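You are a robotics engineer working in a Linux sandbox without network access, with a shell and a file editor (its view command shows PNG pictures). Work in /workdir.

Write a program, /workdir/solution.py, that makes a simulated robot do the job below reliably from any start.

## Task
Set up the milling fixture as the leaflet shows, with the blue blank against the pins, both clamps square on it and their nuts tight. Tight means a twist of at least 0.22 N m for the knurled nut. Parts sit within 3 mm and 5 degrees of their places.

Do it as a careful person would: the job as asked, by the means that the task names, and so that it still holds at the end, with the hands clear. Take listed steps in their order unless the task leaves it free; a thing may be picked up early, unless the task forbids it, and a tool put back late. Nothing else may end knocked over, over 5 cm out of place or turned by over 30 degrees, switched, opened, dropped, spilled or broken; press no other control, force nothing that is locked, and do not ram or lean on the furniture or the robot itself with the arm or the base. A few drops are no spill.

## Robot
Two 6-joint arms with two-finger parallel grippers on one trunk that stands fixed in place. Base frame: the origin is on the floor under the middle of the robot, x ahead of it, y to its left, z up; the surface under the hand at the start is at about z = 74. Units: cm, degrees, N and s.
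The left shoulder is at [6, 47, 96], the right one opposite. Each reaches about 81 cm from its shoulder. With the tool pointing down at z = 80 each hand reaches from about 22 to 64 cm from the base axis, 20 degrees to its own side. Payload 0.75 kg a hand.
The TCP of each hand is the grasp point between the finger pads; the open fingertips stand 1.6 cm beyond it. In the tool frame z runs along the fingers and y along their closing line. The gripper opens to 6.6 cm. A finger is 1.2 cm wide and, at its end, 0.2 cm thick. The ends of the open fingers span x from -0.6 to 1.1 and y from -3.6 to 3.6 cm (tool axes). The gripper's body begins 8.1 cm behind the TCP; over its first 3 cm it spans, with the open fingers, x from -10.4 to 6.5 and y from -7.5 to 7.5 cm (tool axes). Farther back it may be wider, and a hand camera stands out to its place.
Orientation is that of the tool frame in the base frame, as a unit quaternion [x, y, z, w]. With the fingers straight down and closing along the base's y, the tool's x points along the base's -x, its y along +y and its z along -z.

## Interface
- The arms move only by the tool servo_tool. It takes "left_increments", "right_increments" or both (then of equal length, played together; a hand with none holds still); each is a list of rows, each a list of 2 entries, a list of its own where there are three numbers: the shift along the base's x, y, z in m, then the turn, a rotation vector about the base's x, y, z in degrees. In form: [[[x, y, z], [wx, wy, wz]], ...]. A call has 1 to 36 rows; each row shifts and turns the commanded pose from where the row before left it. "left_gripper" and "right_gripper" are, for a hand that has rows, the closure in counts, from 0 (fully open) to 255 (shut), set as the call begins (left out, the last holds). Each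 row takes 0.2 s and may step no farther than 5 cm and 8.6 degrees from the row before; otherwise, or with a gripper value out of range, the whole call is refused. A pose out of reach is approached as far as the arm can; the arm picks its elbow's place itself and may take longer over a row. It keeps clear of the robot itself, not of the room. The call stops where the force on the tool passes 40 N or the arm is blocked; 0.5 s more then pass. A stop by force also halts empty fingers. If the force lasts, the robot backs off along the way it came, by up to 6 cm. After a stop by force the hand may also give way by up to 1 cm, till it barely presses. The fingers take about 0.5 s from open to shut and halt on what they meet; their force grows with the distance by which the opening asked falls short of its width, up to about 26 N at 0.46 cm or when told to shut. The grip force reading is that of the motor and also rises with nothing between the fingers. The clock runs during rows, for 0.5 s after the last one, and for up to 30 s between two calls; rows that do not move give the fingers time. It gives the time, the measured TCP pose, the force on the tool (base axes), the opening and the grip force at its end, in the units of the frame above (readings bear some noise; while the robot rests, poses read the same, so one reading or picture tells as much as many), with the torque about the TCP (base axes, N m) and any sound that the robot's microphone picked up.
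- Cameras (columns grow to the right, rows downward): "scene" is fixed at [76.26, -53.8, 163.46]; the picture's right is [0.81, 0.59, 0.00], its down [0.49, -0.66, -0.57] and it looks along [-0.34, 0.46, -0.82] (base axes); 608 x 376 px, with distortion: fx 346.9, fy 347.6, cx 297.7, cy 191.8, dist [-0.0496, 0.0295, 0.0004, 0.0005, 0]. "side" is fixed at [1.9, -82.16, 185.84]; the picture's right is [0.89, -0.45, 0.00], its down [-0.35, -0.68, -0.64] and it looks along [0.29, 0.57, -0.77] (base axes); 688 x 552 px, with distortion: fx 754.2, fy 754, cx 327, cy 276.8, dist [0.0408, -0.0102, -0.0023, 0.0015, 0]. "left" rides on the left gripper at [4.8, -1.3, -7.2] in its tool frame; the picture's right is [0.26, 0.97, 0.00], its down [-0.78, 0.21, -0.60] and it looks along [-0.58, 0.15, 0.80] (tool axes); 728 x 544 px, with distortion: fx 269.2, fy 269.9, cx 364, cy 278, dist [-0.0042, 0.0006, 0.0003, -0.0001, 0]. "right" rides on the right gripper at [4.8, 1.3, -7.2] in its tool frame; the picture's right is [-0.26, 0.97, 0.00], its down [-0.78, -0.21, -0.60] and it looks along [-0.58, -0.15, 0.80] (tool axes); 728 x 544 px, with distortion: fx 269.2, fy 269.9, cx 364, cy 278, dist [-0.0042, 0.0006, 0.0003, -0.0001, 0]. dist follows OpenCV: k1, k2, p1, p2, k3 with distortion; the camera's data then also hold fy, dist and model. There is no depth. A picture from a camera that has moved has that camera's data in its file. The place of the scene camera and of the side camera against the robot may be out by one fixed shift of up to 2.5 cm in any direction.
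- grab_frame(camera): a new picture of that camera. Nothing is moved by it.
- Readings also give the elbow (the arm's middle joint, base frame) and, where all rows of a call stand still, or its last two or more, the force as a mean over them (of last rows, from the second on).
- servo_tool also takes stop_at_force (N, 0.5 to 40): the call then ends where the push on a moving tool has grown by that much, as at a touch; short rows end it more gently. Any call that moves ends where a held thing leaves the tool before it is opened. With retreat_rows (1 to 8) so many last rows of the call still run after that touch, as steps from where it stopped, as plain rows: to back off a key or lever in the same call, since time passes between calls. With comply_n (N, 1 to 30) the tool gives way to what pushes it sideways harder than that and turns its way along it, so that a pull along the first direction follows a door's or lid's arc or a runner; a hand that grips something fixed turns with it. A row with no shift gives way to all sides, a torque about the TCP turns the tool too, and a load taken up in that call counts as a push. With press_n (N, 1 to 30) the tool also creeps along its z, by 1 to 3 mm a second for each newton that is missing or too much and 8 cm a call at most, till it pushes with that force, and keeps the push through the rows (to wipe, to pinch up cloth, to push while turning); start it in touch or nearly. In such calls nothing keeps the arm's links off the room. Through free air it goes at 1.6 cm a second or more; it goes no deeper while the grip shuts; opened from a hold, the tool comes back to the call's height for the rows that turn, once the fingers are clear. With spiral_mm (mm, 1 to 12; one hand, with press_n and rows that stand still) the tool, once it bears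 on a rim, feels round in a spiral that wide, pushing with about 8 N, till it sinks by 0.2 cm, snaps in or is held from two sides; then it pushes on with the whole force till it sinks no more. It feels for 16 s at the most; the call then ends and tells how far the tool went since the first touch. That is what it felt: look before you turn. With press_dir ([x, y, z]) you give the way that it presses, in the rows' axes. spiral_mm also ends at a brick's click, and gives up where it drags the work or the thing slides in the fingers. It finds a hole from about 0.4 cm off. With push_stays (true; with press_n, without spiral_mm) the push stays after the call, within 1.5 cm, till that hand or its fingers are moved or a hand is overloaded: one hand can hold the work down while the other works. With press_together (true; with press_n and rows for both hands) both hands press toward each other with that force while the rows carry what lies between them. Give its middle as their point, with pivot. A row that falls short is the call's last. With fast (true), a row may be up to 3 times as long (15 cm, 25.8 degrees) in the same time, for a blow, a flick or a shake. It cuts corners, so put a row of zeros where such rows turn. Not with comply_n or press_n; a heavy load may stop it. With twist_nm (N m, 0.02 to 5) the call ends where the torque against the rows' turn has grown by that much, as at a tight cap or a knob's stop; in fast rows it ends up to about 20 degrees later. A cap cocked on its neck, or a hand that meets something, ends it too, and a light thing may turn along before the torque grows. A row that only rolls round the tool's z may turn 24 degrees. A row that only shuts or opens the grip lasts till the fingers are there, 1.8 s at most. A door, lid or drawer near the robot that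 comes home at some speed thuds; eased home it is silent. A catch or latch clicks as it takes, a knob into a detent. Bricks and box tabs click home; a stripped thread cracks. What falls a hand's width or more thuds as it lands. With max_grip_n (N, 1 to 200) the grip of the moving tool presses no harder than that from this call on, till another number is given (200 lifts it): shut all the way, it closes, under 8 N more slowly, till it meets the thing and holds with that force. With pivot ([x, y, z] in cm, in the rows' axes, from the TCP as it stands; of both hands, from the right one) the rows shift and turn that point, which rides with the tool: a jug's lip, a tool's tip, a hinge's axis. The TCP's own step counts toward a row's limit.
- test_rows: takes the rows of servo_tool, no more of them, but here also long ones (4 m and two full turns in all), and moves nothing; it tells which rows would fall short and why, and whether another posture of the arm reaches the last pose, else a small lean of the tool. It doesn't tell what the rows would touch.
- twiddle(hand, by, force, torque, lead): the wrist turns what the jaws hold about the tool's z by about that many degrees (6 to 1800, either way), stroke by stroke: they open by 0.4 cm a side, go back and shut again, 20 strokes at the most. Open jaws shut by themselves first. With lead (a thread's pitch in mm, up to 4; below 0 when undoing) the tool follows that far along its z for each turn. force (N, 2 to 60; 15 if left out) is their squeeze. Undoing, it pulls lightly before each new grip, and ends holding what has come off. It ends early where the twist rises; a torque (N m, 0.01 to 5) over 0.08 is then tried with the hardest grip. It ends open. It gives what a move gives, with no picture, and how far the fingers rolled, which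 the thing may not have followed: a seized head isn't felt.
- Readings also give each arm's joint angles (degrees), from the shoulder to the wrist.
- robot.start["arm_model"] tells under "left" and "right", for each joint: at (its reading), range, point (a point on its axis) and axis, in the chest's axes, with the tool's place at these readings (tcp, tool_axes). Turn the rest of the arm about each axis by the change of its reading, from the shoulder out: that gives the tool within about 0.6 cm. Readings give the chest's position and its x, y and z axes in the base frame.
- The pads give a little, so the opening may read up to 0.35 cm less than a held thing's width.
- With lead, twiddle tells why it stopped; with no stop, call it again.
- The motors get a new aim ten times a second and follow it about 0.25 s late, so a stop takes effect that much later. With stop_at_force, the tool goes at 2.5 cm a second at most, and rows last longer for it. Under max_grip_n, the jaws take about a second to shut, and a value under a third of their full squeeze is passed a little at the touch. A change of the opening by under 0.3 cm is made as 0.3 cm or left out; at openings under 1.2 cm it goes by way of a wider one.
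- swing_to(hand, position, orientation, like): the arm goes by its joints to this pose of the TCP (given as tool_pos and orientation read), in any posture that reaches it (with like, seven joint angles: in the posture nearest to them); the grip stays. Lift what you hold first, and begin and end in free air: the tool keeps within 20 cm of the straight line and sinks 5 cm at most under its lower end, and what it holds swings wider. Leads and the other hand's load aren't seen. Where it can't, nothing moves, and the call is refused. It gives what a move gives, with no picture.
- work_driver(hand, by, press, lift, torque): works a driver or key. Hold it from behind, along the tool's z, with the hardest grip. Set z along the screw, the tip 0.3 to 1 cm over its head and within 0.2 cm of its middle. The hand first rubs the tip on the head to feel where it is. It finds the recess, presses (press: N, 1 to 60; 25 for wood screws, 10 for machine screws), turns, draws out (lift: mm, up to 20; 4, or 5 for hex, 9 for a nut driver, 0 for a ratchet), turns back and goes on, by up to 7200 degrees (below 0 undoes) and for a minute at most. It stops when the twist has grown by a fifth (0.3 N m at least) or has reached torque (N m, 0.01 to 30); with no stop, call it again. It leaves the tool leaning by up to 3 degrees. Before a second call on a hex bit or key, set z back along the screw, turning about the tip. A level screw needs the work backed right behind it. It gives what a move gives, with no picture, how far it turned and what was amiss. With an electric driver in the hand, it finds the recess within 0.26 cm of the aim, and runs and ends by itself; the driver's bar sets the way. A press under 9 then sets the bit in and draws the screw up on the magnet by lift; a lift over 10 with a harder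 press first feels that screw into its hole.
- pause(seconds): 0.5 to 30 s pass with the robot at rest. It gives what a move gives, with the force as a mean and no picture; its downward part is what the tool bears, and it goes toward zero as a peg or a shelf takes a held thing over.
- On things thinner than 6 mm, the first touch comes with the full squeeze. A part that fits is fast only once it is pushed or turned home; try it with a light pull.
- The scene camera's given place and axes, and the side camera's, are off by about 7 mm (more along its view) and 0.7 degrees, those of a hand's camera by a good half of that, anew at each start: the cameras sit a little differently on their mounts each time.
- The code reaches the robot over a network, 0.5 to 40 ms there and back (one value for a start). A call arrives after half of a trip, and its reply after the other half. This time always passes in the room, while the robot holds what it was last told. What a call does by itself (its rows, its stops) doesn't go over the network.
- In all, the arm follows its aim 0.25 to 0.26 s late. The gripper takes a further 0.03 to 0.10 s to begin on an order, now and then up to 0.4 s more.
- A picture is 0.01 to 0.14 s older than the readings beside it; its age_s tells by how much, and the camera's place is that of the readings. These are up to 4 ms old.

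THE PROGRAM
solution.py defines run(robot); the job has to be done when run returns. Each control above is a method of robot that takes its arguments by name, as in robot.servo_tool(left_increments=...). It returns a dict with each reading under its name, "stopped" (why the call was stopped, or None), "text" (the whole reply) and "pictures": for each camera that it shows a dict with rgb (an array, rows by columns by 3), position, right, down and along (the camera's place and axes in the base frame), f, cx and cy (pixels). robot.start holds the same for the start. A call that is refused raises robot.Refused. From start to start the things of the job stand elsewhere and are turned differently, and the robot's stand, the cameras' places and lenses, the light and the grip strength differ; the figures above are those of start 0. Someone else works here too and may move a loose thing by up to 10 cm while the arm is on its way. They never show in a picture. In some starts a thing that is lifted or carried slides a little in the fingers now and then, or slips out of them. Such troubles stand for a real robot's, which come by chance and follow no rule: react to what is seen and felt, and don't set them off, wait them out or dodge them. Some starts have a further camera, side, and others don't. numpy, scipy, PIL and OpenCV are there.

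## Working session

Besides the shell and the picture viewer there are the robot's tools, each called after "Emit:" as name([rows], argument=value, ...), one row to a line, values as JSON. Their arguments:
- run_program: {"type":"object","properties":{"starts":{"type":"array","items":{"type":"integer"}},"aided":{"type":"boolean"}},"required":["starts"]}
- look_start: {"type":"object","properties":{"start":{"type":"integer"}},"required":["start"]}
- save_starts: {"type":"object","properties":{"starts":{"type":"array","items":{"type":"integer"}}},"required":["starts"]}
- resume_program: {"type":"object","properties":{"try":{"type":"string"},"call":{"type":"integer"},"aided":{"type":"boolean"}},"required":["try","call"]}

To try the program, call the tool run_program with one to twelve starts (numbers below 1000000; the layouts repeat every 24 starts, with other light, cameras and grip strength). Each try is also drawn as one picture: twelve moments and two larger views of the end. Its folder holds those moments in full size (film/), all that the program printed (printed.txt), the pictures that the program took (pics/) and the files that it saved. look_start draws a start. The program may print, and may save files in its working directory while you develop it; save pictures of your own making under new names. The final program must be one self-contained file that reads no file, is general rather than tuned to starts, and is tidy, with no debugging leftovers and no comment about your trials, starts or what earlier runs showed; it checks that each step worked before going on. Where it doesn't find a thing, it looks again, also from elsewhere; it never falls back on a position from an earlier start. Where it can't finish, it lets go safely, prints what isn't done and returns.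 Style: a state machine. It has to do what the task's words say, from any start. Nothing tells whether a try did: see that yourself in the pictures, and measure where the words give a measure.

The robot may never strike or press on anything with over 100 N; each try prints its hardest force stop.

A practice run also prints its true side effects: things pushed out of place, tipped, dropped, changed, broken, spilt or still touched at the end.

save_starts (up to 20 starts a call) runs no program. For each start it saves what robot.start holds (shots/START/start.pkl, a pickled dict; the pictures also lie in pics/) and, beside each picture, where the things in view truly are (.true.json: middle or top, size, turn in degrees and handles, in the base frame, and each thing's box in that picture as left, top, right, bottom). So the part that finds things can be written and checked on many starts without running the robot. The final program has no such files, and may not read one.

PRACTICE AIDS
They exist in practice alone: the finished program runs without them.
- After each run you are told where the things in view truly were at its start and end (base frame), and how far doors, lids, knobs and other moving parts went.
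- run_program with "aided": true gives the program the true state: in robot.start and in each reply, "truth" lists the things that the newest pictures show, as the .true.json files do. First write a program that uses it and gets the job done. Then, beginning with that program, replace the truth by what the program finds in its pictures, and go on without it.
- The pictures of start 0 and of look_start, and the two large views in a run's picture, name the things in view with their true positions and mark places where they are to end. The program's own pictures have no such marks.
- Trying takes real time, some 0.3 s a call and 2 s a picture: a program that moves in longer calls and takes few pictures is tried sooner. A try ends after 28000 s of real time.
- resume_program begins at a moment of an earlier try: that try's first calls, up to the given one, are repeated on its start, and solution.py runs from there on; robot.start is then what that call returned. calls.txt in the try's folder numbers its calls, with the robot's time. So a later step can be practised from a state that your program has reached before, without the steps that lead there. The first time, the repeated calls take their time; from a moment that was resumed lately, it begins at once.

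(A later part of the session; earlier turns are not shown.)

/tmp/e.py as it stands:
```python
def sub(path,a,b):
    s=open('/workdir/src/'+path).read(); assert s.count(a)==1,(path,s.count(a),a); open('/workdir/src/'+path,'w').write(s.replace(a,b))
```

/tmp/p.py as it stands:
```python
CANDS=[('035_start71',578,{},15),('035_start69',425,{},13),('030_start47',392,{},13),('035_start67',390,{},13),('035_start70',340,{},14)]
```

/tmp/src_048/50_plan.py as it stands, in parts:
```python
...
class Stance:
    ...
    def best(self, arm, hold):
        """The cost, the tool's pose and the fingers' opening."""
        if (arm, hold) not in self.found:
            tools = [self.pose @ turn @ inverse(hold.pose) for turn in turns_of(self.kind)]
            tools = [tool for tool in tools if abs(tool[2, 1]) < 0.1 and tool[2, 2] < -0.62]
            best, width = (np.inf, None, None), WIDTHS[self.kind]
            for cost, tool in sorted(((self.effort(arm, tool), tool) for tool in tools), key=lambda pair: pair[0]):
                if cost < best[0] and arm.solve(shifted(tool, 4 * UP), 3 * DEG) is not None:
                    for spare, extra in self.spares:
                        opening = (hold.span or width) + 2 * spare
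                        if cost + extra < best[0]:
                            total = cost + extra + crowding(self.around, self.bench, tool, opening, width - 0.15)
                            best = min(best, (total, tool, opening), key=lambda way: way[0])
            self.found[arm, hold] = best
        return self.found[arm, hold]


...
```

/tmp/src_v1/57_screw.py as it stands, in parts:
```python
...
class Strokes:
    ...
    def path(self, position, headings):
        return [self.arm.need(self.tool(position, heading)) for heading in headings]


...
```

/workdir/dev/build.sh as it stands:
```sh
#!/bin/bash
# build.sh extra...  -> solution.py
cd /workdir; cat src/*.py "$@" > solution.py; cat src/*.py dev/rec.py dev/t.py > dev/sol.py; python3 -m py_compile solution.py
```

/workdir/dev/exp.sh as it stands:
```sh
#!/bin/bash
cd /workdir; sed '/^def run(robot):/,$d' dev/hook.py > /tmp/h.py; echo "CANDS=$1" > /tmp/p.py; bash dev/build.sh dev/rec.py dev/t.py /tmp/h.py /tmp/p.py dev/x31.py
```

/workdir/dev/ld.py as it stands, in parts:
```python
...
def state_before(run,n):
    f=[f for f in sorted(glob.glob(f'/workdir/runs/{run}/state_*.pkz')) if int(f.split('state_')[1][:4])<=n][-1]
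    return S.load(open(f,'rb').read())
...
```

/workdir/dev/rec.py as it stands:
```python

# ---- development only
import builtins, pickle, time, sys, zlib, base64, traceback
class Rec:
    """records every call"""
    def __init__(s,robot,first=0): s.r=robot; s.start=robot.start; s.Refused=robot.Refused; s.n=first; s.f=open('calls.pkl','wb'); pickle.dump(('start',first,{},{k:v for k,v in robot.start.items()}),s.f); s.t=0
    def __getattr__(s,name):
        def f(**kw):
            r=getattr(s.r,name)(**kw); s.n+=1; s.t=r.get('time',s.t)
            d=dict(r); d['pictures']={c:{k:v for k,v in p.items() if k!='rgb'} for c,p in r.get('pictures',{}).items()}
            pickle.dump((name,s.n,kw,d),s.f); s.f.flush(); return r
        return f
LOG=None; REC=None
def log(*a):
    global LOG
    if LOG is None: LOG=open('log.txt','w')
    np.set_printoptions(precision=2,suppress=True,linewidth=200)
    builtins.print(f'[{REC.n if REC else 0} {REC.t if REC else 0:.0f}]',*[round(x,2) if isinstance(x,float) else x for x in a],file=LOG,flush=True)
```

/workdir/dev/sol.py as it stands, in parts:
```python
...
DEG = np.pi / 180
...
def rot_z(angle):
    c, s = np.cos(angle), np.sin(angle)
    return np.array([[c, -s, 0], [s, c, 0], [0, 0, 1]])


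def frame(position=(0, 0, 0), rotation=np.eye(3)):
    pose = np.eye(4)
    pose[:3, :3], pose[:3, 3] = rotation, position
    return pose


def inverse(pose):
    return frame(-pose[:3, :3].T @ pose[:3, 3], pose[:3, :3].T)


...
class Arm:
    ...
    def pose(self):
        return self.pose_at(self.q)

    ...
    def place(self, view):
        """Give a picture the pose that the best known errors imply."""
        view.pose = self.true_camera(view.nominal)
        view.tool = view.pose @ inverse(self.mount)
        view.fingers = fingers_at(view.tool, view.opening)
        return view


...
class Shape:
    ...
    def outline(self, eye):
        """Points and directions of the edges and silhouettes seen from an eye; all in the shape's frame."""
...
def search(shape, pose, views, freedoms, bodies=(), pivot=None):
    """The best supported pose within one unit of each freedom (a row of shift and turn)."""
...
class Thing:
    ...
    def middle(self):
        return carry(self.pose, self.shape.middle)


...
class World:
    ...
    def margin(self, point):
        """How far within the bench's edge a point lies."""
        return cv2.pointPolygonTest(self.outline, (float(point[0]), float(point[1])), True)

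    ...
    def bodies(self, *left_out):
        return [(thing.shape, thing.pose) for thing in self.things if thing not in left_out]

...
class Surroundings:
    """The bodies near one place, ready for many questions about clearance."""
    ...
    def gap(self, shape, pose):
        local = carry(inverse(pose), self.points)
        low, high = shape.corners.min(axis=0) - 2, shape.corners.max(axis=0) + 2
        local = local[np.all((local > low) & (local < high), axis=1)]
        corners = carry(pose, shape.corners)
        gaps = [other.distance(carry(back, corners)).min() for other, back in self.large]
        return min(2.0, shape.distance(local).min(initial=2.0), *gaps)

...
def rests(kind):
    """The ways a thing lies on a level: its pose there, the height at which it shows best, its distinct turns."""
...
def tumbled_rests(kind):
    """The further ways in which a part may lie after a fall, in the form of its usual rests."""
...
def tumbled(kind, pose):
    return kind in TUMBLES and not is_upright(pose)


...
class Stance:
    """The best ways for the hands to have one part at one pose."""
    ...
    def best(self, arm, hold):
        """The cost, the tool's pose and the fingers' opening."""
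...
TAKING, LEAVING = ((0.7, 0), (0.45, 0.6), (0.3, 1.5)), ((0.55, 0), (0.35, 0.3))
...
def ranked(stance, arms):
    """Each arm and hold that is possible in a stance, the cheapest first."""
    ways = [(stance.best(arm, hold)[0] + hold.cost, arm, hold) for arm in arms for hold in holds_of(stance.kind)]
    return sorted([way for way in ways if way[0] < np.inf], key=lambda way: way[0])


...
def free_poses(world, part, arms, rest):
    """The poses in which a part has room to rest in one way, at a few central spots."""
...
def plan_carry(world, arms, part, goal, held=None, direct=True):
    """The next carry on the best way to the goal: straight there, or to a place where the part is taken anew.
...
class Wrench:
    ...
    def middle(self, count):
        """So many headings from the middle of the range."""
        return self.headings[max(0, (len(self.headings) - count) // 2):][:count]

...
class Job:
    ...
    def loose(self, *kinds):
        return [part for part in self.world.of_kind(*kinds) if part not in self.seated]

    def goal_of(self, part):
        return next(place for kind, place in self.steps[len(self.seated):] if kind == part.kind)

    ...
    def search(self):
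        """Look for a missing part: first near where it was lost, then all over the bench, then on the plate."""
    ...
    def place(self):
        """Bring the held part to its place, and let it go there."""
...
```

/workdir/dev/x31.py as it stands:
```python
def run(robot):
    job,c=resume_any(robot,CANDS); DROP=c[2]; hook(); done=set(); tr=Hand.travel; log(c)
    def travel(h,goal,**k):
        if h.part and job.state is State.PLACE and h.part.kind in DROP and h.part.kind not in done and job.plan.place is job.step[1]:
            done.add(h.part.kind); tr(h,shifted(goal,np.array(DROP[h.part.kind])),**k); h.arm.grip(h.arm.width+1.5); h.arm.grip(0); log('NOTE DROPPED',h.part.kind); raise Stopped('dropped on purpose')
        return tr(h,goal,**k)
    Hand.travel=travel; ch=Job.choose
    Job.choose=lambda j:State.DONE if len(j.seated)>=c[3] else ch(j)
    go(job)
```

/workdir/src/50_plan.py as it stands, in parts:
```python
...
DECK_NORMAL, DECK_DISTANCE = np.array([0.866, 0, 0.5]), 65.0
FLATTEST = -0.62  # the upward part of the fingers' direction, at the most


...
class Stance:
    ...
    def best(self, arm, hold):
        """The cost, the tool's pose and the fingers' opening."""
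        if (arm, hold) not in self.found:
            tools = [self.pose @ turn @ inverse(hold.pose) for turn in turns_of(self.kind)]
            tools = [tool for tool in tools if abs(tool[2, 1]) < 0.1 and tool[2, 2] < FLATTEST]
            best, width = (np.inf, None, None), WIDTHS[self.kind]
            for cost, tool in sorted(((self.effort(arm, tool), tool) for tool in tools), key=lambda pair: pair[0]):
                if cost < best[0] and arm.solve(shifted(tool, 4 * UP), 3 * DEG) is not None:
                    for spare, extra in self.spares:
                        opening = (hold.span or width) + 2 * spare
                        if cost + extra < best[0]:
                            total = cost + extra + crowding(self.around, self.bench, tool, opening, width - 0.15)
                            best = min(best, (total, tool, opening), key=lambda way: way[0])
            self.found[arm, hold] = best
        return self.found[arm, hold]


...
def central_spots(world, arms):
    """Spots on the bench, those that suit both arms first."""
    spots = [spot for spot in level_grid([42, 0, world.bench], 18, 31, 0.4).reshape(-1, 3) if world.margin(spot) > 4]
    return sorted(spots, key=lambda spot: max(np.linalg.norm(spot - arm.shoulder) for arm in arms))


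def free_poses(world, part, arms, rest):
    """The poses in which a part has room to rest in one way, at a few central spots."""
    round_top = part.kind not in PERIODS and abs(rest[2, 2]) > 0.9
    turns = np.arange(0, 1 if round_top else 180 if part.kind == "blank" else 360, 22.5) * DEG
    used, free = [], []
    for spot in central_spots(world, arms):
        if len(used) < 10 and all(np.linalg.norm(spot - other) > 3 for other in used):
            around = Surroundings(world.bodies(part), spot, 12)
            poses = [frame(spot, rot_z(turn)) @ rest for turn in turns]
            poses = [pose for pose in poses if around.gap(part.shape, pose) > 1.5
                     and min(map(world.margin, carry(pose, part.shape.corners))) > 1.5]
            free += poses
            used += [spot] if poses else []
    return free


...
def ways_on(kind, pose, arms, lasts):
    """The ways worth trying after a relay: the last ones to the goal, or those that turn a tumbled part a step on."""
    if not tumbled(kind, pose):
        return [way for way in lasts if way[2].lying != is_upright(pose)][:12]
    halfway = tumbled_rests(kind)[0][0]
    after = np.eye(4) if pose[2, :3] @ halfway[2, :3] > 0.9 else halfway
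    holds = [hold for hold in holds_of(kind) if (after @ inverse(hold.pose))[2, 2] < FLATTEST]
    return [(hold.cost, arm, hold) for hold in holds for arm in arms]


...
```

```bash
cd /workdir; cat src/55_handle.py src/57_screw.py; cat dev/hook.py
```

```text
# ---------------------------------------------------------------- handling

HOVER = 3.2
ROUTES = ((13.5, 0), (16, 0), (14, 6), (18, 6), (16, 13), (21, 13))


class Hand:
    """An arm at work in the world, and the part that it holds."""

    def __init__(self, arm, world):
        self.arm, self.world = arm, world
        self.part = self.grasp = None
        self.span = 0.0

    @property
    def held_pose(self):
        return self.arm.pose @ self.grasp

    def clearance(self, path):
        """The least gap between the hand, with what it holds, and everything else."""
        tools = [self.arm.pose_at(q) for q in path]
        around = Surroundings(self.world.bodies(self.part), tools[0][:3, 3], np.inf)
        gaps = [around.hand_gap(tool, self.arm.width) for tool in tools]
        if self.part:
            gaps += [around.gap(self.part.shape, tool @ self.grasp) for tool in tools]
        return min(*gaps, *[tool[2, 3] - self.world.bench - 9 for tool in tools])

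    def travel(self, goal, **options):
        """Go up, over everything and down to a pose."""
        arm, routes = self.arm, []
        arm.trim = np.zeros(3)
        for height, back in ROUTES:
            height += self.world.bench
            corners = [arm.raised(arm.pose, height), arm.raised(arm.pose, height, back),
                       arm.raised(goal, height, back), arm.raised(goal, height), goal]
            path, last, gap = [arm.q], arm.pose, 0
            for leg, corner in enumerate(corners):
                if leg in (2, 4) or np.abs(twist(last, corner)).max() > 0.3:
                    rows = arm.way(path[-1], corner, 4.0 if leg == 2 else 3.0, leg != 2)
                    gap = self.clearance(rows) if leg == 2 else gap
                    path, last = path + rows, corner
            routes.append((gap, path[1:]))
            if gap > 1.6:
                break
        arm.follow(max(routes, key=lambda route: route[0])[1], **options)

    def lift(self, height):
        arm = self.arm
        arm.line(arm.raised(arm.pose, min(arm.pose[2, 3] + height, self.world.bench + 17)), free=False)

    def park(self):
        parked = posted(self.arm, PARKED)
        if np.linalg.norm(self.arm.pose[:3, 3] - parked[:3, 3]) > 3:
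            self.travel(parked)

    def look(self, target):
        """A picture; where it shows the plate, the arm's place is corrected by it near a target point."""
        view = self.arm.look()
        if np.linalg.norm(target - self.world.plate[:3, 3]) < 14:
            found = sight_plate(view, self.world.plate, view.pose, 7, (0.15, 0.3 * DEG))
            if found is not None:
                self.arm.trim = self.arm.trim + carry(found[0] @ inverse(view.pose), target) - target
        return self.arm.place(view)

    def take(self, part, tool, span):
        """Go down round a part and grip it."""
        arm = self.arm
        arm.line(tool, 1.0)
        arm.settle(tool, 0.13)
        arm.grip(0)
        self.part, self.grasp, self.span = part, inverse(arm.pose) @ part.pose, span
        if not span:
            self.grasp[1, 3] -= carry(self.grasp, part.shape.middle)[1]
        if not self.holds():
            raise Trouble(f"the fingers missed the {part.kind}")
        arm.load = MASSES.get(part.kind, 0.02)

    def holds(self):
        if self.part is None:
            return False
        return self.arm.width > 0.5 if self.span else -0.45 < self.arm.width - WIDTHS[self.part.kind] < 0.25

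    def let_go(self, opening):
        self.arm.grip(opening)
        self.part, self.arm.load = None, 0.0

    def measure_grasp(self, view):
        """See how the part sits between the fingers."""
        if not self.holds():
            raise Trouble(f"the {self.part.kind} has left the fingers")
        if self.span:
            return
        before = view.tool @ self.grasp
        pose, support = fit_held(self.part.shape, before, view, self.world.bodies(self.part))
        if support < 0.28:
            raise Trouble(f"the {self.part.kind} is not seen between the fingers")
        self.grasp = inverse(view.tool) @ pose
        if np.linalg.norm(twist(before, pose)[3:]) > 12 * DEG:
            raise Trouble(f"the {self.part.kind} has turned in the fingers")

    def tool_for(self, pose, like):
        """The tool's pose, near a given one, that brings the held part to a pose."""
        now = inverse(pose) @ like @ self.grasp
        turn = np.arctan2(now[1, 0] - now[0, 1], now[0, 0] + now[1, 1])
        if self.part.kind in PERIODS:
            turn -= wrap(turn, PERIODS[self.part.kind])
        return pose @ frame(rotation=rot_z(turn)) @ inverse(self.grasp)

    def bring(self, pose, pace=0.8, free=False):
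        self.arm.line(self.tool_for(pose, self.arm.pose), pace, free=free)

    def align(self, pose):
        """Look, and correct the held part's pose in free air."""
        self.measure_grasp(self.look(pose[:3, 3]))
        tool = self.tool_for(pose, self.arm.pose)
        if np.abs(twist(self.arm.pose, tool) / np.repeat([0.3, 2 * DEG], 3)).max() > 1:
            self.arm.line(tool, 0.8)
        self.arm.settle(tool, [0.07, 0.07, 0.25])

    def above(self, place):
        return self.held_pose[2, 3] - place.pose[2, 3]

    def enter(self, place):
        """Get the held part into its hole or over its stud: by aim, and failing that by feel."""
        kind, over = self.part.kind, place.entry + 0.8
        for attempt in range(4):
            self.align(shifted(place.pose, over * UP))
            self.bring(shifted(place.pose, (place.entry - 0.55) * UP), 0.5)
            if kind == "nut":
                self.measure_grasp(self.look(place.pose[:3, 3]))
                if self.has_entered(place, -0.08, 0.16 + 0.08 * attempt):
                    return
            else:
                if not self.has_entered(place, 0.25) and (attempt > 1 or kind == "washer"):
                    self.feel_in(4)
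                if self.has_entered(place, 0.25):
                    self.measure_grasp(self.look(place.pose[:3, 3]))
                    if self.has_entered(place, 0.15, 0.5) and self.sinks(place):
                        return
            self.arm.line(shifted(self.arm.pose, (over - self.above(place)) * UP), free=False)
        raise Trouble(f"the {kind} did not go in")

    def feel_in(self, width):
        """Feel for the hole or stud in a spiral, then lift the fingers off whatever they have come to press on."""
        self.arm.press(5, spiral_mm=width)
        self.arm.line(shifted(self.arm.pose, 0.4 * UP), 0.5, free=False)

    def has_entered(self, place, depth, aside=np.inf):
        """Whether the held part is in by some depth, and no more than so far aside."""
        return self.above(place) < place.entry - depth and np.linalg.norm((self.held_pose - place.pose)[:2, 3]) < aside

    def sinks(self, place):
        """Lower a part that has entered to the height at which it is let go; tells whether it gets there."""
        low = place.release + 0.35 if place.release else place.entry
        if self.above(place) > low:
            self.bring(shifted(place.pose, place.release * UP))
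        if self.above(place) > low:
            self.feel_in(3)
        return self.above(place) <= low

    def lay(self, pose, exactly):
        """Lower the held part until it bears on what is under it."""
        if exactly:
            self.bring(shifted(pose, 0.4 * UP))
            self.arm.settle(self.tool_for(shifted(pose, 0.4 * UP), self.arm.pose), [0.12, 0.12, 0.4])
        self.arm.load = 0.0
        self.bring(shifted(pose, -(0.1 if exactly else 0.3) * UP), 0.5)

    def push_home(self, place, opening):
        """Slide the held blank along the side pins to the end pin, let go, and push it flush with one finger."""
        arm = self.arm
        axes = place.pose[:3, :3]
        arm.push(self.tool_for(place.pose @ frame([0, -0.5, 0]), arm.pose), axes @ [-3, 0, -1])
        for force in (6, 9, 12):
            arm.push(self.tool_for(place.pose, arm.pose), axes @ [-3, force, -2])
            if carry(inverse(place.pose), self.held_pose[:3, 3])[1] > -0.05:
                break
        arm.get_in_step()
        centred = self.tool_for(place.pose, arm.pose)
        self.let_go(opening)
        play = (opening - WIDTHS["blank"]) / 2
        for push in ([-play - 0.8, 0.6, 0], [-0.1, 0, 0]):
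            arm.line(shifted(centred, axes @ push), 0.5, free=False)

    def set_down(self, spots):
        """Lower the held part onto the first free spot that the arm reaches, and let it go."""
        arm, part = self.arm, self.part
        for spot, lean in itertools.product(spots, (0, 25 * DEG)):
            tool = tool_frame(spot, arm.bearing(spot), lean)
            lowest = min(carry(pose, shape.corners)[:, 2].min()
                         for shape, pose in [(part.shape, tool @ self.grasp), *fingers_at(tool, arm.width)])
            tool = shifted(tool, (spot[2] - lowest) * UP)
            around = Surroundings(self.world.bodies(part), spot)
            if strain(arm, tool) < 2 and min(around.hand_gap(tool, arm.width + 1),
                                             around.gap(part.shape, tool @ self.grasp)) > 1:
                self.travel(shifted(tool, HOVER * UP))
                arm.line(tool, 0.8, free=False)
                break
        part.pose = self.held_pose
        self.let_go(arm.width + 1)
        self.lift(HOVER)

# ---------------------------------------------------------------- screwing

STROKE_STEP, NUT_OPENING, PITCH = 7.5 * DEG, 4.2, 0.125
TIGHT = 0.26  # N m, with a margin over the 0.22 that the job asks for


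class Wrench:
    """One arm's hold on a nut, and the longest range of headings through which it turns clockwise about the stud."""

    def __init__(self, world, arm, nut, place, hold):
        self.arm, self.hold = arm, hold
        self.seat, self.height = place.pose[:3, 3], place.entry
        around = Surroundings(world.bodies(nut), self.seat)
        runs, last = [[]], None
        for heading in arm.bearing(self.seat) - np.arange(-20, 21) * STROKE_STEP:
            q = arm.solve(self.tool(heading), -2 * DEG)
            fine = q is not None and around.hand_gap(self.tool(heading, self.height), NUT_OPENING, WIDTHS["nut"]) > 0.3
            if not fine or (last is not None and np.abs(q - last).max() > 22 * DEG):
                runs.append([])
            if fine:
                runs[-1].append(heading)
            last = q
        self.headings = np.array(max(runs, key=len))

    def tool(self, heading, sink=0.0):
        return frame(self.seat + (self.height - sink) * UP, rot_z(heading)) @ inverse(self.hold)

    @property
    def heading(self):
        bearing = self.arm.bearing(self.seat)
        return bearing + wrap(heading_of(self.arm.pose) - bearing)

    def middle(self, count):
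        """So many headings from the middle of the range."""
        return self.headings[max(0, (len(self.headings) - count) // 2):][:count]

    def turn(self, heading, sink=0.0, **options):
        """Turn about the stud to a heading; tells whether the turn went through."""
        count = int(abs(heading - self.heading) / STROKE_STEP) + 1
        path = [self.arm.need(self.tool(step, sink)) for step in np.linspace(self.heading, heading, count + 1)[1:]]
        try:
            self.arm.follow(path, free=False, **options)
        except Stopped:
            return False
        return True

    def go_back(self, heading):
        """Open the fingers and turn back, raised so that they stay off the clamp."""
        self.turn(self.heading, -0.6, **self.arm.opened(NUT_OPENING))
        if not self.turn(heading, -0.5):
            raise Trouble("the open fingers met something by the nut")

    def grip(self, heading, sink=0.0):
        self.arm.settle(self.tool(heading, sink), [0.12, 0.12, 0.2])
        self.arm.grip(0)
        if abs(self.arm.width - WIDTHS["nut"]) > 0.4:
            raise Trouble("the fingers missed the nut")

    def short_stroke(self, heading):
        """The torques that the wrist reads over a stroke too short for the nut to work out of the fingers."""
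        torques = []
        for step in (8, 16, 24):
            if self.turn(heading - step * DEG):
                torques.append(self.arm.torque)
        return torques or [0.0]

    def pull_up(self):
        """Work the nut tight, till the pads slip on its knurl; gives the highest twist beyond the wrist's friction."""
        starts = self.middle(8)[:4]
        self.go_back(starts[0])
        idle, most = np.mean(self.short_stroke(starts[0])), 0.0
        for count in range(10):
            start = starts[count % len(starts)]
            self.go_back(start)
            self.grip(start)
            most = max(most, max(self.short_stroke(start)) - idle)
            if (count >= 1 and most < 0.12) or (count >= 4 and most > TIGHT):
                break
        return most

# ---- development only: logging hooks
def desc(T):
    return f"{T[:3,3].round(2)} h{np.arctan2(-T[0,1],T[1,1])/DEG:.0f} l{np.arctan2(-T[2,0],-T[2,2])/DEG:.0f}"
def wrapfn(owner,name,after=None,before=None):
    f=getattr(owner,name) if owner else globals()[name]
    def g(*a,**k):
        b=before(*a,**k) if before else None
        r=f(*a,**k)
        if after: after(r,b,*a,**k)
        return r
    setattr(owner,name,g) if owner else globals().__setitem__(name,g)
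LAST={}
def hook():
    def st(name):
        f=getattr(Job,name)
        def g(job):
            try:
                if name in('choose','thread','tighten','recover','search','inspect'): save(job)
            except Exception as e: log('SAVE FAILED',e)
            t0=time.process_time()
            try: r=f(job)
            except Trouble as e: log('!!! TROUBLE',name,e); raise
            if name=='choose' and r is State.PICK: p=job.plan; log('=====',len(job.seated),job.part.kind,job.part.middle,p.arm.side,f'cost {p.cost:.1f} open {p.opening:.1f}/{p.leaving:.1f}','pick',desc(p.pick),'drop',desc(p.drop),'' if p.place is job.step[1] else 'RELAY',f'cpu {time.process_time()-t0:.0f}')
            elif name=='choose' and r is State.DRAG: p=job.plan; log('===== DRAG',job.part.kind,job.part.middle,p.arm.side,p.cost,desc(p.start),p.stroke)
            elif name in('survey','search'): log(name,'->',r.name,job.world.plate[:3,3],[(t.kind,*t.middle.round(1).tolist()) for t in job.world.things[3:] if t not in job.seated and (name=='survey' or t.kind==job.step[0])])
            elif name in('recover','finish','drag','tighten','inspect') or r is State.SEARCH: log(name,'->',r.name)
            return r
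        setattr(Job,name,g)
    for s in State:
        if s.name!='DONE': st(s.name.lower())
    wrapfn(Arm,'look',lambda v,b,a:(setattr(v,'n',REC.n),LAST.update(view=v)))
    def la(r,b,job,part):
        v=LAST['view']; s=LAST['support']; t=twist(b,part.pose); log(' see',job.state.name,part.kind,f'{s:.2f}',mm(t[:3]),f'{t[5]/DEG:.1f}','trim',mm(job.hand.arm.trim))
        draw(v,[(part.shape,part.pose)],part.middle,half=70 if part.shape.radius<3 else 200,scale=2.9 if part.shape.radius<3 else 1.015,text=f'{job.state.name} {s:.2f}')
    wrapfn(Job,'look_again',la,lambda job,part:part.pose)
    def fp(r,b,part,place,views,bodies):
        t=twist(place.pose,part.pose); log(' see',f'PLACED{len(views)}',part.kind,f'{r:.2f}',mm(t[:3]),f'{t[5]/DEG:.1f}')
        for v in views[:2]: draw(v,[(part.shape,part.pose)],part.middle,half=70 if part.shape.radius<3 else 200,scale=2.9 if part.shape.radius<3 else 1.015,text=f'placed {r:.2f}')
    wrapfn(None,'fit_placed',fp); wrapfn(None,'fit_cocked',fp)
    wrapfn(None,'find_on_top',lambda r,b,w,v,k,base:log(' NOTE on top',base.kind,[t.middle for t in r],f'cpu {time.process_time()-b:.0f}'),lambda *a:time.process_time())
    wrapfn(None,'fit_shape',lambda r,b,*a,**k:LAST.update(support=r[1],fits=LAST.get('fits',[])[-12:]+[r[1]]))
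    wrapfn(None,'fit_held',lambda r,b,*a,**k:LAST.update(held=r[1]))
    def tn(r,b,w,h,sink=0,**k):
        if "twist_nm" in k or sink>0: log(' turn',w.arm.side,f'{b/DEG:.0f}>{h/DEG:.0f} at {w.heading/DEG:.0f} height {w.height:.2f}',w.arm.torque,w.arm.width,mm(((w.arm.pose@w.hold)[:3,3]-w.seat)@w.arm.pose[:3,:3])[:2],'' if r else w.arm.link.reading['stopped'][:60])
    wrapfn(Wrench,'turn',tn,lambda w,*a,**k:w.heading)
    wrapfn(Wrench,'short_stroke',lambda r,b,w,h:log(' short',r,w.arm.width,w.arm.link.reading[w.arm.side+'_gripper_force']))
    wrapfn(Wrench,'pull_up',lambda r,b,w:log(' NOTE pulled up',float(r),desc(w.arm.pose),'arc',len(w.headings)*7.5))
    wrapfn(Hand,'set_down',lambda r,b,h,s:log(' NOTE set down',desc(h.arm.pose)))
    f=Hand.measure_grasp
    def mg(h,v):
        b=h.grasp; LAST['fits']=[]; LAST['held']=0
        try: f(h,v)
        finally:
            t=twist(b,h.grasp); s=LAST['held']; log(' held',f'{s:.2f}',mm(carry(h.grasp@inverse(b),FINGERTIP)-FINGERTIP),(t[3:]/DEG).round(1),'trim',mm(h.arm.trim),'w',h.arm.width,[round(float(x),2) for x in LAST['fits']] if len(LAST['fits'])>4 or s<.4 else '')
            sh=h.part.shape; draw(v,[(sh,v.tool@h.grasp)],carry(v.tool,FINGERTIP),half=70 if sh.radius<3 else 200,scale=2.9 if sh.radius<3 else 1.015,text=f'held {s:.2f}')
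    Hand.measure_grasp=mg
    def off(h,pose): return mm((h.held_pose-pose)[:3,3]),(twist(h.tool_for(pose,h.arm.pose),h.arm.pose)[3:]/DEG).round(1),'F',np.array(h.arm.link.reading[h.arm.side+'_force'])
    wrapfn(Hand,'align',lambda r,b,h,p:log(' aligned',*off(h,p)))
    wrapfn(Hand,'bring',lambda r,b,h,p,*a,**k:log(' brought',*off(h,p)))
    wrapfn(Arm,'push',lambda r,b,a,p,f:log(' pushed',mm((a.pose-p)[:3,3]),(twist(p,a.pose)[3:]/DEG).round(1),'want',f,'F',np.array(a.link.reading[a.side+'_force'])))
    wrapfn(Hand,'enter',lambda r,b,h,p:log(' entered',*off(h,p.pose)))
    wrapfn(Hand,'take',lambda r,b,h,p,t,sp:log(' took'+(' NOTE rough' if sp else ''),mm((carry(h.arm.pose,FINGERTIP)-carry(t,FINGERTIP))@t[:3,:3]),'w',h.arm.width))
    wrapfn(Hand,'travel',lambda r,b,h,g,**k:log(' at',mm((h.arm.pose-g)[:3,3])) if np.abs((h.arm.pose-g)[:3,3]).max()>.35 else 0)
    wrapfn(Arm,'press',lambda r,b,a,*x,**k:log(' press',mm((a.pose-b)[:3,3]),a.link.reading['stopped'][:60] if a.link.reading['stopped'] else None),lambda a,*x,**k:a.pose)
def go(job):
    globals()['print']=lambda *a:(log('PRINT',*a),a[0].startswith('not done') and not LAST.get('told') and (LAST.update(told=1),builtins.print(*a)))
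    try: job.run()
    except Exception as e: log(traceback.format_exc()); builtins.print('CRASH',repr(e)[:100])
def run(robot):
    global REC
    REC=Rec(robot); hook(); go(Job(REC))
```

```bash
cd /workdir; ls runs/048_start116/*.pkz | xargs -n1 basename | tr '\n' ' '; awk -F'[][ ]' '$2>=235 && $2<=275' runs/048_start116/log.txt | cut -c1-220; echo ....; awk -F'[][ ]' '$2>=465 && $2<=500' runs/048_start116/log.txt | cut -c1-220
```

```text
state_0066.pkz state_0087.pkz state_0103.pkz state_0119.pkz state_0137.pkz state_0155.pkz state_0169.pkz state_0184.pkz state_0201.pkz state_0215.pkz state_0229.pkz state_0249.pkz state_0254.pkz state_0257.pkz state_0263.pkz state_0283.pkz state_0302.pkz state_0318.pkz state_0332.pkz state_0345.pkz state_0349.pkz state_0470.pkz state_0476.pkz state_0479.pkz state_0533.pkz state_0535.pkz state_0582.pkz state_0584.pkz state_0631.pkz state_0633.pkz [236 392]  held 0.88 [-0.2 -0.  -0.8] [ 0.  -0.1 -0. ] trim [-0.1  0.1 -0.3] w 3.75 
[239 395]  aligned [1.6 0.7 0.7] [ 0.  -0.2 -0.3] F [ 2.5  2.4 -2.7]
[240 396]  brought [0.8 0.6 0.7] [ 0.1 -0.2  0. ] F [ 0.9  0.8 -0.3]
[241 397]  brought [-0.3 -0.1  0.8] [ 0.1 -0.1 -0.2] F [ 0.  -0.3  6. ]
[242 398]  pushed [-0.9 -0.6  0.1] [-0.1  0.3 -0.1] want [-3.    0.01 -1.  ] F [ 5.8  2.9 -1.2]
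[243 399]  pushed [-1.3  1.5 -0.1] [ 0.1  0.2 -0.2] want [-2.98  6.01 -2.  ] F [-0.5 -5.5  0.4]
[249 405]  see PLACED1 blank 0.88 [-1.2 -0.6  0. ] -0.1
[249 405] ===== 9 clamp [ 59.18 -25.67  74.63] right cost 0.4 open 3.8/3.5 pick [ 59.17 -25.69  75.96] h56 l10 drop [ 42.24 -10.85  80.75] h180 l10  cpu 0
[251 409]  see PICK clamp 0.83 [-0.   0.5 -0.2] 0.0 trim [0. 0. 0.]
[253 413]  took [0.4 1.4 1.1] w 2.34
[254 415] !!! TROUBLE pick stopped in row 4 (right hand): the held thing left the tool; the commanded pose is now the measured one
[254 415] PRINT pick: stopped in row 4 (right hand): the held thing left the tool; the commanded pose is now the measured one
[257 418] recover -> SEARCH
[258 421]  at [-1.9 -0.1 -5.2]
[260 423]  at [-2.5 -1.2 -4.8]
[262 427]  at [-1.5 -1.  -4.8]
[263 427] search -> CHOOSE [ 40.02 -14.84  76.41] [('clamp', 41.0, -37.2, 74.7), ('clamp', 62.0, -27.6, 74.6)]
[263 427] ===== 9 clamp [ 41.   -37.21  74.65] right cost 0.0 open 3.8/3.5 pick [ 41.55 -37.03  75.85] h19 l0 drop [ 42.81 -10.85  80.61] h-0 l0  cpu 0
[264 431]  at [-1.1 -0.6 -5.1]
[265 431]  see PICK clamp 0.85 [ 0.4  0.4 -0.5] 0.0 trim [0. 0. 0.]
[269 436]  took [-0.5 -0.1  0.7] w 2.34
[271 441]  at [-1.9 -0.5 -4.9]
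[272 441]  held 0.77 [-0.8 -0.1  0.1] [ 0.  -0.2  0.1] trim [ 0.1 -0.2 -0.1] w 2.34 
[274 443]  aligned [-2.4 -0.2 -3.3] [0.  0.5 0. ] F [-0.6 -0.6 -3.6]
[275 444]  brought [-2.   0.3 -3.8] [ 0.2  0.5 -0.1] F [0.  0.6 0.6]
....
[467 784]  short [0.6, 0.4, 0.18] 2.91 33.0
[467 784]  NOTE pulled up 0.53 [ 41.28 -10.47  82.58] h52 l0 arc 307.5
[469 787] tighten -> CHECK
[470 787]  see PLACED1 nut 0.51 [ 0.  -0.1 -0.3] 0.0
[470 787] ===== 14 nut [ 50.21 -51.81  74.85] right cost 0.0 open 4.4/4.1 pick [ 50.59 -51.81  76.05] h-0 l0 drop [ 41.28 -18.58  82.96] h45 l0  cpu 0
[472 792]  see PICK nut 0.61 [0.7 0.1 0.9] 0.0 trim [0. 0. 0.]
[474 795]  took [ 0.6 -0.8 -0.4] w 2.91
[476 798] !!! TROUBLE place stopped in row 4 (right hand): the held thing left the tool; the commanded pose is now the measured one
[476 798] PRINT place: stopped in row 4 (right hand): the held thing left the tool; the commanded pose is now the measured one
[479 801] recover -> SEARCH
```

```bash
cd /workdir; bash dev/build.sh dev/rec.py dev/t.py dev/hook.py; cat > dev/t65.py <<'E'
import sys,re,glob; sys.path.insert(0,'/workdir/dev')
from ld import *
def desc(T): return f"h{np.arctan2(-T[0,1],T[1,1])/DEG:.0f} l{np.arctan2(-T[2,0],-T[2,2])/DEG:.0f}"
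s=92; run='047_start92'; rng=np.random.default_rng(s); txt=open(f'/workdir/runs/{run}/log.txt').read()
for kind,step in (('clamp',9),('nut',13)):
    n=int(re.search(rf'\[(\d+) \d+\] ===== {step} ',txt)[1])
    for rest,_,_ in tumbled_rests(kind)[1 if kind=='clamp' else 0:3]:
        job=state_before(run,n); W=job.world; part=job.loose(kind)[0]
        for t in range(100):
            spot=np.r_[part.middle[:2]+rng.normal(0,3,2),W.bench]; pose=frame(spot,rot_z(rng.uniform(0,7)))@rest
            if W.margin(spot)>3 and Surroundings(W.bodies(part),spot).gap(part.shape,pose)>0.4: break
        if kind!='nut' or rest[2,2]>-.5: continue
        part.pose=pose
        for i in range(5):
            p=plan_carry(W,job.arms,part,job.goal_of(part))
            print(i,p.cost,p.arm.side,desc(p.pick),desc(p.drop),p.place.pose[:3,3],p.place.pose[:3,2])
            print('   free up',[q[:2,3].round() for q in free_poses(W,part,job.arms,rests('nut')[0][0])])
            part.pose=p.place.pose
E
python3 dev/t65.py
```

```text
0 168.97481675255267 right h35 l-45 h112 l45 [26.83  5.71 75.54] [-0.38  0.92  0.  ]
   free up [array([24., -1.]), array([26.,  2.]), array([29., -1.]), array([24.,  4.]), array([26., -4.]), array([29.,  4.]), array([24., -6.]), array([26.,  6.]), array([29., -6.]), array([24.,  9.])]
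1 107.7453472347029 left h-68 l0 h-113 l0 [28.67 -1.79 75.54] [0.38 0.92 0.  ]
   free up [array([24., -1.]), array([26.,  2.]), array([29., -1.]), array([24.,  4.]), array([26., -4.]), array([29.,  4.]), array([24., -6.]), array([26.,  6.]), array([29., -6.]), array([24.,  9.])]
2 107.30157348447871 right h68 l0 h45 l0 [25.9   0.9  75.54] [0.71 0.71 0.  ]
   free up [array([24., -1.]), array([26.,  2.]), array([29., -1.]), array([24.,  4.]), array([26., -4.]), array([29.,  4.]), array([24., -6.]), array([26.,  6.]), array([29., -6.]), array([24.,  9.])]
3 107.17062428520632 right h45 l0 h45 l0 [25.9   0.9  75.54] [0.71 0.71 0.  ]
   free up [array([24., -1.]), array([26.,  2.]), array([29., -1.]), array([24.,  4.]), array([26., -4.]), array([29.,  4.]), array([24., -6.]), array([26.,  6.]), array([29., -6.]), array([24.,  9.])]
4 107.17062428520632 right h45 l0 h45 l0 [25.9   0.9  75.54] [0.71 0.71 0.  ]
   free up [array([24., -1.]), array([26.,  2.]), array([29., -1.]), array([24.,  4.]), array([26., -4.]), array([29.,  4.]), array([24., -6.]), array([26.,  6.]), array([29., -6.]), array([24.,  9.])]
```

```bash
cd /workdir; python3 - <<'E'
exec(open('/tmp/e.py').read())
sub('50_plan.py','''    used, free = [], []
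    for spot in central_spots(world, arms):
        if len(used) < 10 and all(np.linalg.norm(spot - other) > 3 for other in used):''','''    used, free, apart = [], [], 7 if tumbled(part.kind, part.pose) else 3
    for spot in central_spots(world, arms):
        if len(used) < 10 and all(np.linalg.norm(spot - other) > apart for other in used):''')
E
bash dev/build.sh dev/rec.py dev/t.py dev/hook.py; (timeout 560 python3 dev/t64.py 0 > /tmp/a0.txt & timeout 560 python3 dev/t64.py 1 > /tmp/a1.txt; wait); cat /tmp/a0.txt /tmp/a1.txt | grep -vc DONE; cat /tmp/a0.txt /tmp/a1.txt | wc -l; cat /tmp/a0.txt /tmp/a1.txt | grep -v DONE; head -12 /tmp/a0.txt
```

```text
1
96
92 nut [ 44. -44.] 22s flip | r:l50>l-40 hub | l:l30>l30 hub | r:l0>l0 hub | r:l0>l0 hub | r:l0>l0 hub | r:l0>l0 hub
80 clamp [45. -8.] 4s flip | r:l40>l-50 hub | r:l50>l-40 up | l:l0>l0 DONE
80 clamp [42. -7.] 6s side | r:l0>l0 side | l:l45>l-45 hub | r:l-50>l40 up | l:l18>l18 DONE
80 nut [ 32. -23.] 1s hub | r:l50>l-40 up | l:l0>l0 DONE
80 nut [ 32. -22.] 4s flip | r:l45>l-45 hub | r:l45>l-45 up | l:l18>l18 DONE
82 clamp [ 48. -16.] 3s flip | r:l-40>l50 hub | l:l-50>l40 up | l:l40>l40 DONE
82 clamp [ 52. -15.] 6s side | r:l0>l0 side | l:l40>l-50 hub | l:l-50>l40 up | l:l40>l40 DONE
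82 nut [ 58. -42.] 4s hub | r:l0>l0 hub | l:l-45>l45 up | l:l25>l25 DONE
82 nut [ 50. -37.] 3s flip | r:l45>l-45 hub | l:l-45>l45 up | l:l25>l25 DONE
84 clamp [40. -8.] 3s flip | r:l-40>l50 hub | r:l-50>l40 up | l:l0>l0 DONE
84 clamp [43. -9.] 3s side | r:l40>l-50 hub | r:l-50>l40 up | l:l0>l0 DONE
84 nut [ 38. -32.] 4s hub | r:l0>l0 hub | r:l-45>l45 up | l:l0>l0 DONE
84 nut [ 40. -34.] 4s flip | r:l-40>l50 hub | r:l-45>l45 up | l:l0>l0 DONE
```

```bash
cd /workdir; cat >> dev/t65.py <<'E'
        print([(t.kind,t.middle.round()) for t in W.things if t not in job.seated]); print(W.outline[:,0].round().tolist())
        start=Stance(W,part,part.pose,TAKING); firsts=ranked(start,job.arms)
        print([(round(c,1),a.side[0],desc(start.best(a,h)[1])) for c,a,h in firsts])
        for q in free_poses(W,part,job.arms,rests('nut')[0][0]):
            m=Stance(W,part,q,TAKING); print(q[:2,3], [(a.side[0],desc(m.best(a,h)[1])) for c,a,h in firsts if m.best(a,h)[0]<np.inf])
E
python3 dev/t65.py | tail -14 | cut -c1-900
```

```text
   free up [array([24., -1.]), array([29.,  4.]), array([29., -6.]), array([24.,  9.]), array([42.,  2.]), array([ 24., -11.]), array([49.,  2.]), array([24., 16.]), array([ 29., -16.]), array([54., -4.])]
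[('plate', array([ 40., -15.,  76.])), ('stud', array([ 41., -11.,  79.])), ('stud', array([ 41., -19.,  79.])), ('leaflet', array([ 76., -10.,  87.])), ('nut', array([29.,  4., 76.])), ('nut', array([ 50., -52.,  75.])), ('stand', array([38., 12., 75.])), ('board', array([ 27., -41.,  75.]))]
[[89.0, 50.0], [19.0, 50.0], [19.0, -62.0], [89.0, -62.0]]
[(1.1, 'r', 'h23 l0'), (1.1, 'l', 'h23 l0'), (1.2, 'r', 'h23 l18'), (1.3, 'l', 'h23 l18'), (1.3, 'l', 'h-158 l18'), (1.5, 'l', 'h23 l30'), (1.6, 'l', 'h-158 l30'), (1.8, 'r', 'h23 l30'), (2.0, 'l', 'h23 l-18'), (np.float64(2.2), 'l', 'h-158 l40'), (np.float64(2.2), 'l', 'h23 l-30'), (2.4, 'l', 'h-158 l0'), (np.float64(3.1), 'l', 'h-158 l40'), (3.2, 'l', 'h23 l40'), (5.4, 'l', 'h23 l40'), (5.4, 'l', 'h22 l40')]
[24. -1.] []
[29.  4.] []
[29. -6.] []
[24.  9.] []
[41.5  1.5] []
[ 24. -11.] []
[49.   1.5] []
[24.  16.5] []
[ 29. -16.] []
[54.  -3.5] []
```

```bash
cd /workdir; python3 - <<'E'
exec(open('/tmp/e.py').read())
sub('50_plan.py','''if (after @ inverse(hold.pose))[2, 2] < FLATTEST]''','''if (after @ inverse(hold.pose))[2, 2] < -0.69]''')
sub('50_plan.py','''tool[2, 2] < FLATTEST]''','''tool[2, 2] < -0.62]''')
sub('50_plan.py','''FLATTEST = -0.62  # the upward part of the fingers' direction, at the most
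''','')
E
bash dev/build.sh dev/rec.py dev/t.py dev/hook.py; (timeout 560 python3 dev/t64.py 0 > /tmp/a0.txt & timeout 560 python3 dev/t64.py 1 > /tmp/a1.txt; wait); cat /tmp/a0.txt /tmp/a1.txt | grep -vc DONE; cat /tmp/a0.txt /tmp/a1.txt | wc -l; cat /tmp/a0.txt /tmp/a1.txt | grep -v DONE; grep ^92 /tmp/a0.txt; cat /tmp/a0.txt /tmp/a1.txt | awk -F'|' '{print NF-1}' | sort | uniq -c
```

```text
0
96
92 clamp [ 37. -38.] 5s flip | r:l30>l30 flip | r:l50>l-40 hub | l:l-50>l40 up | r:l0>l0 DONE
92 clamp [ 39. -37.] 3s side | r:l40>l-50 hub | l:l-50>l40 up | r:l0>l0 DONE
92 nut [ 42. -45.] 3s hub | r:l-45>l45 up | r:l0>l0 DONE
92 nut [ 44. -44.] 8s flip | r:l50>l-40 hub | r:l30>l30 hub | l:l45>l-45 up | l:l30>l30 DONE
     17 2
     52 3
     26 4
      1 5
```

```bash
cd /workdir; bash dev/exp.sh "[('048_start116',254,{},11),('048_start116',476,{},99)]"; grep -n "^25[3-5]\|^47[5-7]" runs/048_start116/calls.txt | cut -c1-200
```

```text
253:253 412.6 s servo_tool
254:254 414.9 s servo_tool
255:255 415.6 s swing_to
475:475 796.4 s servo_tool
476:476 797.7 s servo_tool
477:477 798.5 s swing_to
```

Emit:
resume_program(try="048_start116", call=254)

```text
start 116: the program ran to its end; ended at 638 s after 135 calls; force stops 0; side effects: none; picture: runs/049_start116/film.png
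truly, at the start (base frame, cm): rest button middle [48.1, 11.2, 74.7], turned -75.0 degrees; rest button middle [32.0, 26.8, 75.3], turned -164.0 degrees; rest button middle [61.6, -17.3, 75.3], turned 88.0 degrees; locating pin middle [49.3, 27.3, 75.8], turned 9.0 degrees; locating pin middle [38.2, 11.5, 76.6], turned -75.0 degrees; locating pin middle [28.8, 4.5, 74.7], turned 106.0 degrees; heel post middle [53.4, -10.0, 75.9], turned 102.0 degrees; heel post middle [28.1, -14.8, 75.9], turned 119.0 degrees; blued blank middle [65.2, -41.9, 74.6], turned -123.0 degrees; strap clamp middle [59.2, -25.8, 74.6], turned 146.0 degrees; thick washer middle [28.2, -38.2, 75.9], turned -107.0 degrees; strap clamp middle [41.0, -37.4, 74.6], turned -71.0 degrees; thick washer middle [26.5, -43.9, 75.9], turned -107.0 degrees; knurled nut middle [50.3, -52.0, 74.8], turned -87.0 degrees; knurled nut middle [42.2, -43.9, 74.8], turned 9.0 degrees; pin stand middle [38.2, 11.5, 75.1], turned -75.0 degrees
truly, at the end (base frame, cm): rest button middle [39.0, -19.0, 76.3], turned -61.0 degrees; rest button middle [39.0, -11.0, 76.3], turned 75.0 degrees; locating pin middle [35.0, -9.0, 76.8], turned -45.0 degrees; locating pin middle [37.0, -7.0, 76.8], turned -59.0 degrees; locating pin middle [35.0, -21.0, 76.8], turned 15.0 degrees; heel post middle [45.0, -11.0, 76.9], turned 56.0 degrees; heel post middle [45.0, -19.0, 76.9], turned 118.0 degrees; blued blank middle [37.5, -15.2, 78.2], turned -90.0 degrees; strap clamp middle [42.2, -18.9, 79.4], turned -90.0 degrees; thick washer middle [28.2, -38.2, 75.9], turned -107.0 degrees; strap clamp middle [42.2, -10.9, 79.4], turned -90.0 degrees; thick washer middle [26.5, -43.9, 75.9], turned -107.0 degrees; knurled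 nut middle [50.3, -52.0, 74.8], turned -87.0 degrees; knurled nut middle [42.2, -43.9, 74.8], turned 9.0 degrees; washer board middle [27.4, -41.0, 75.0], turned -107.0 degrees; pin stand middle [38.3, 11.5, 75.1], turned -75.0 degrees
```

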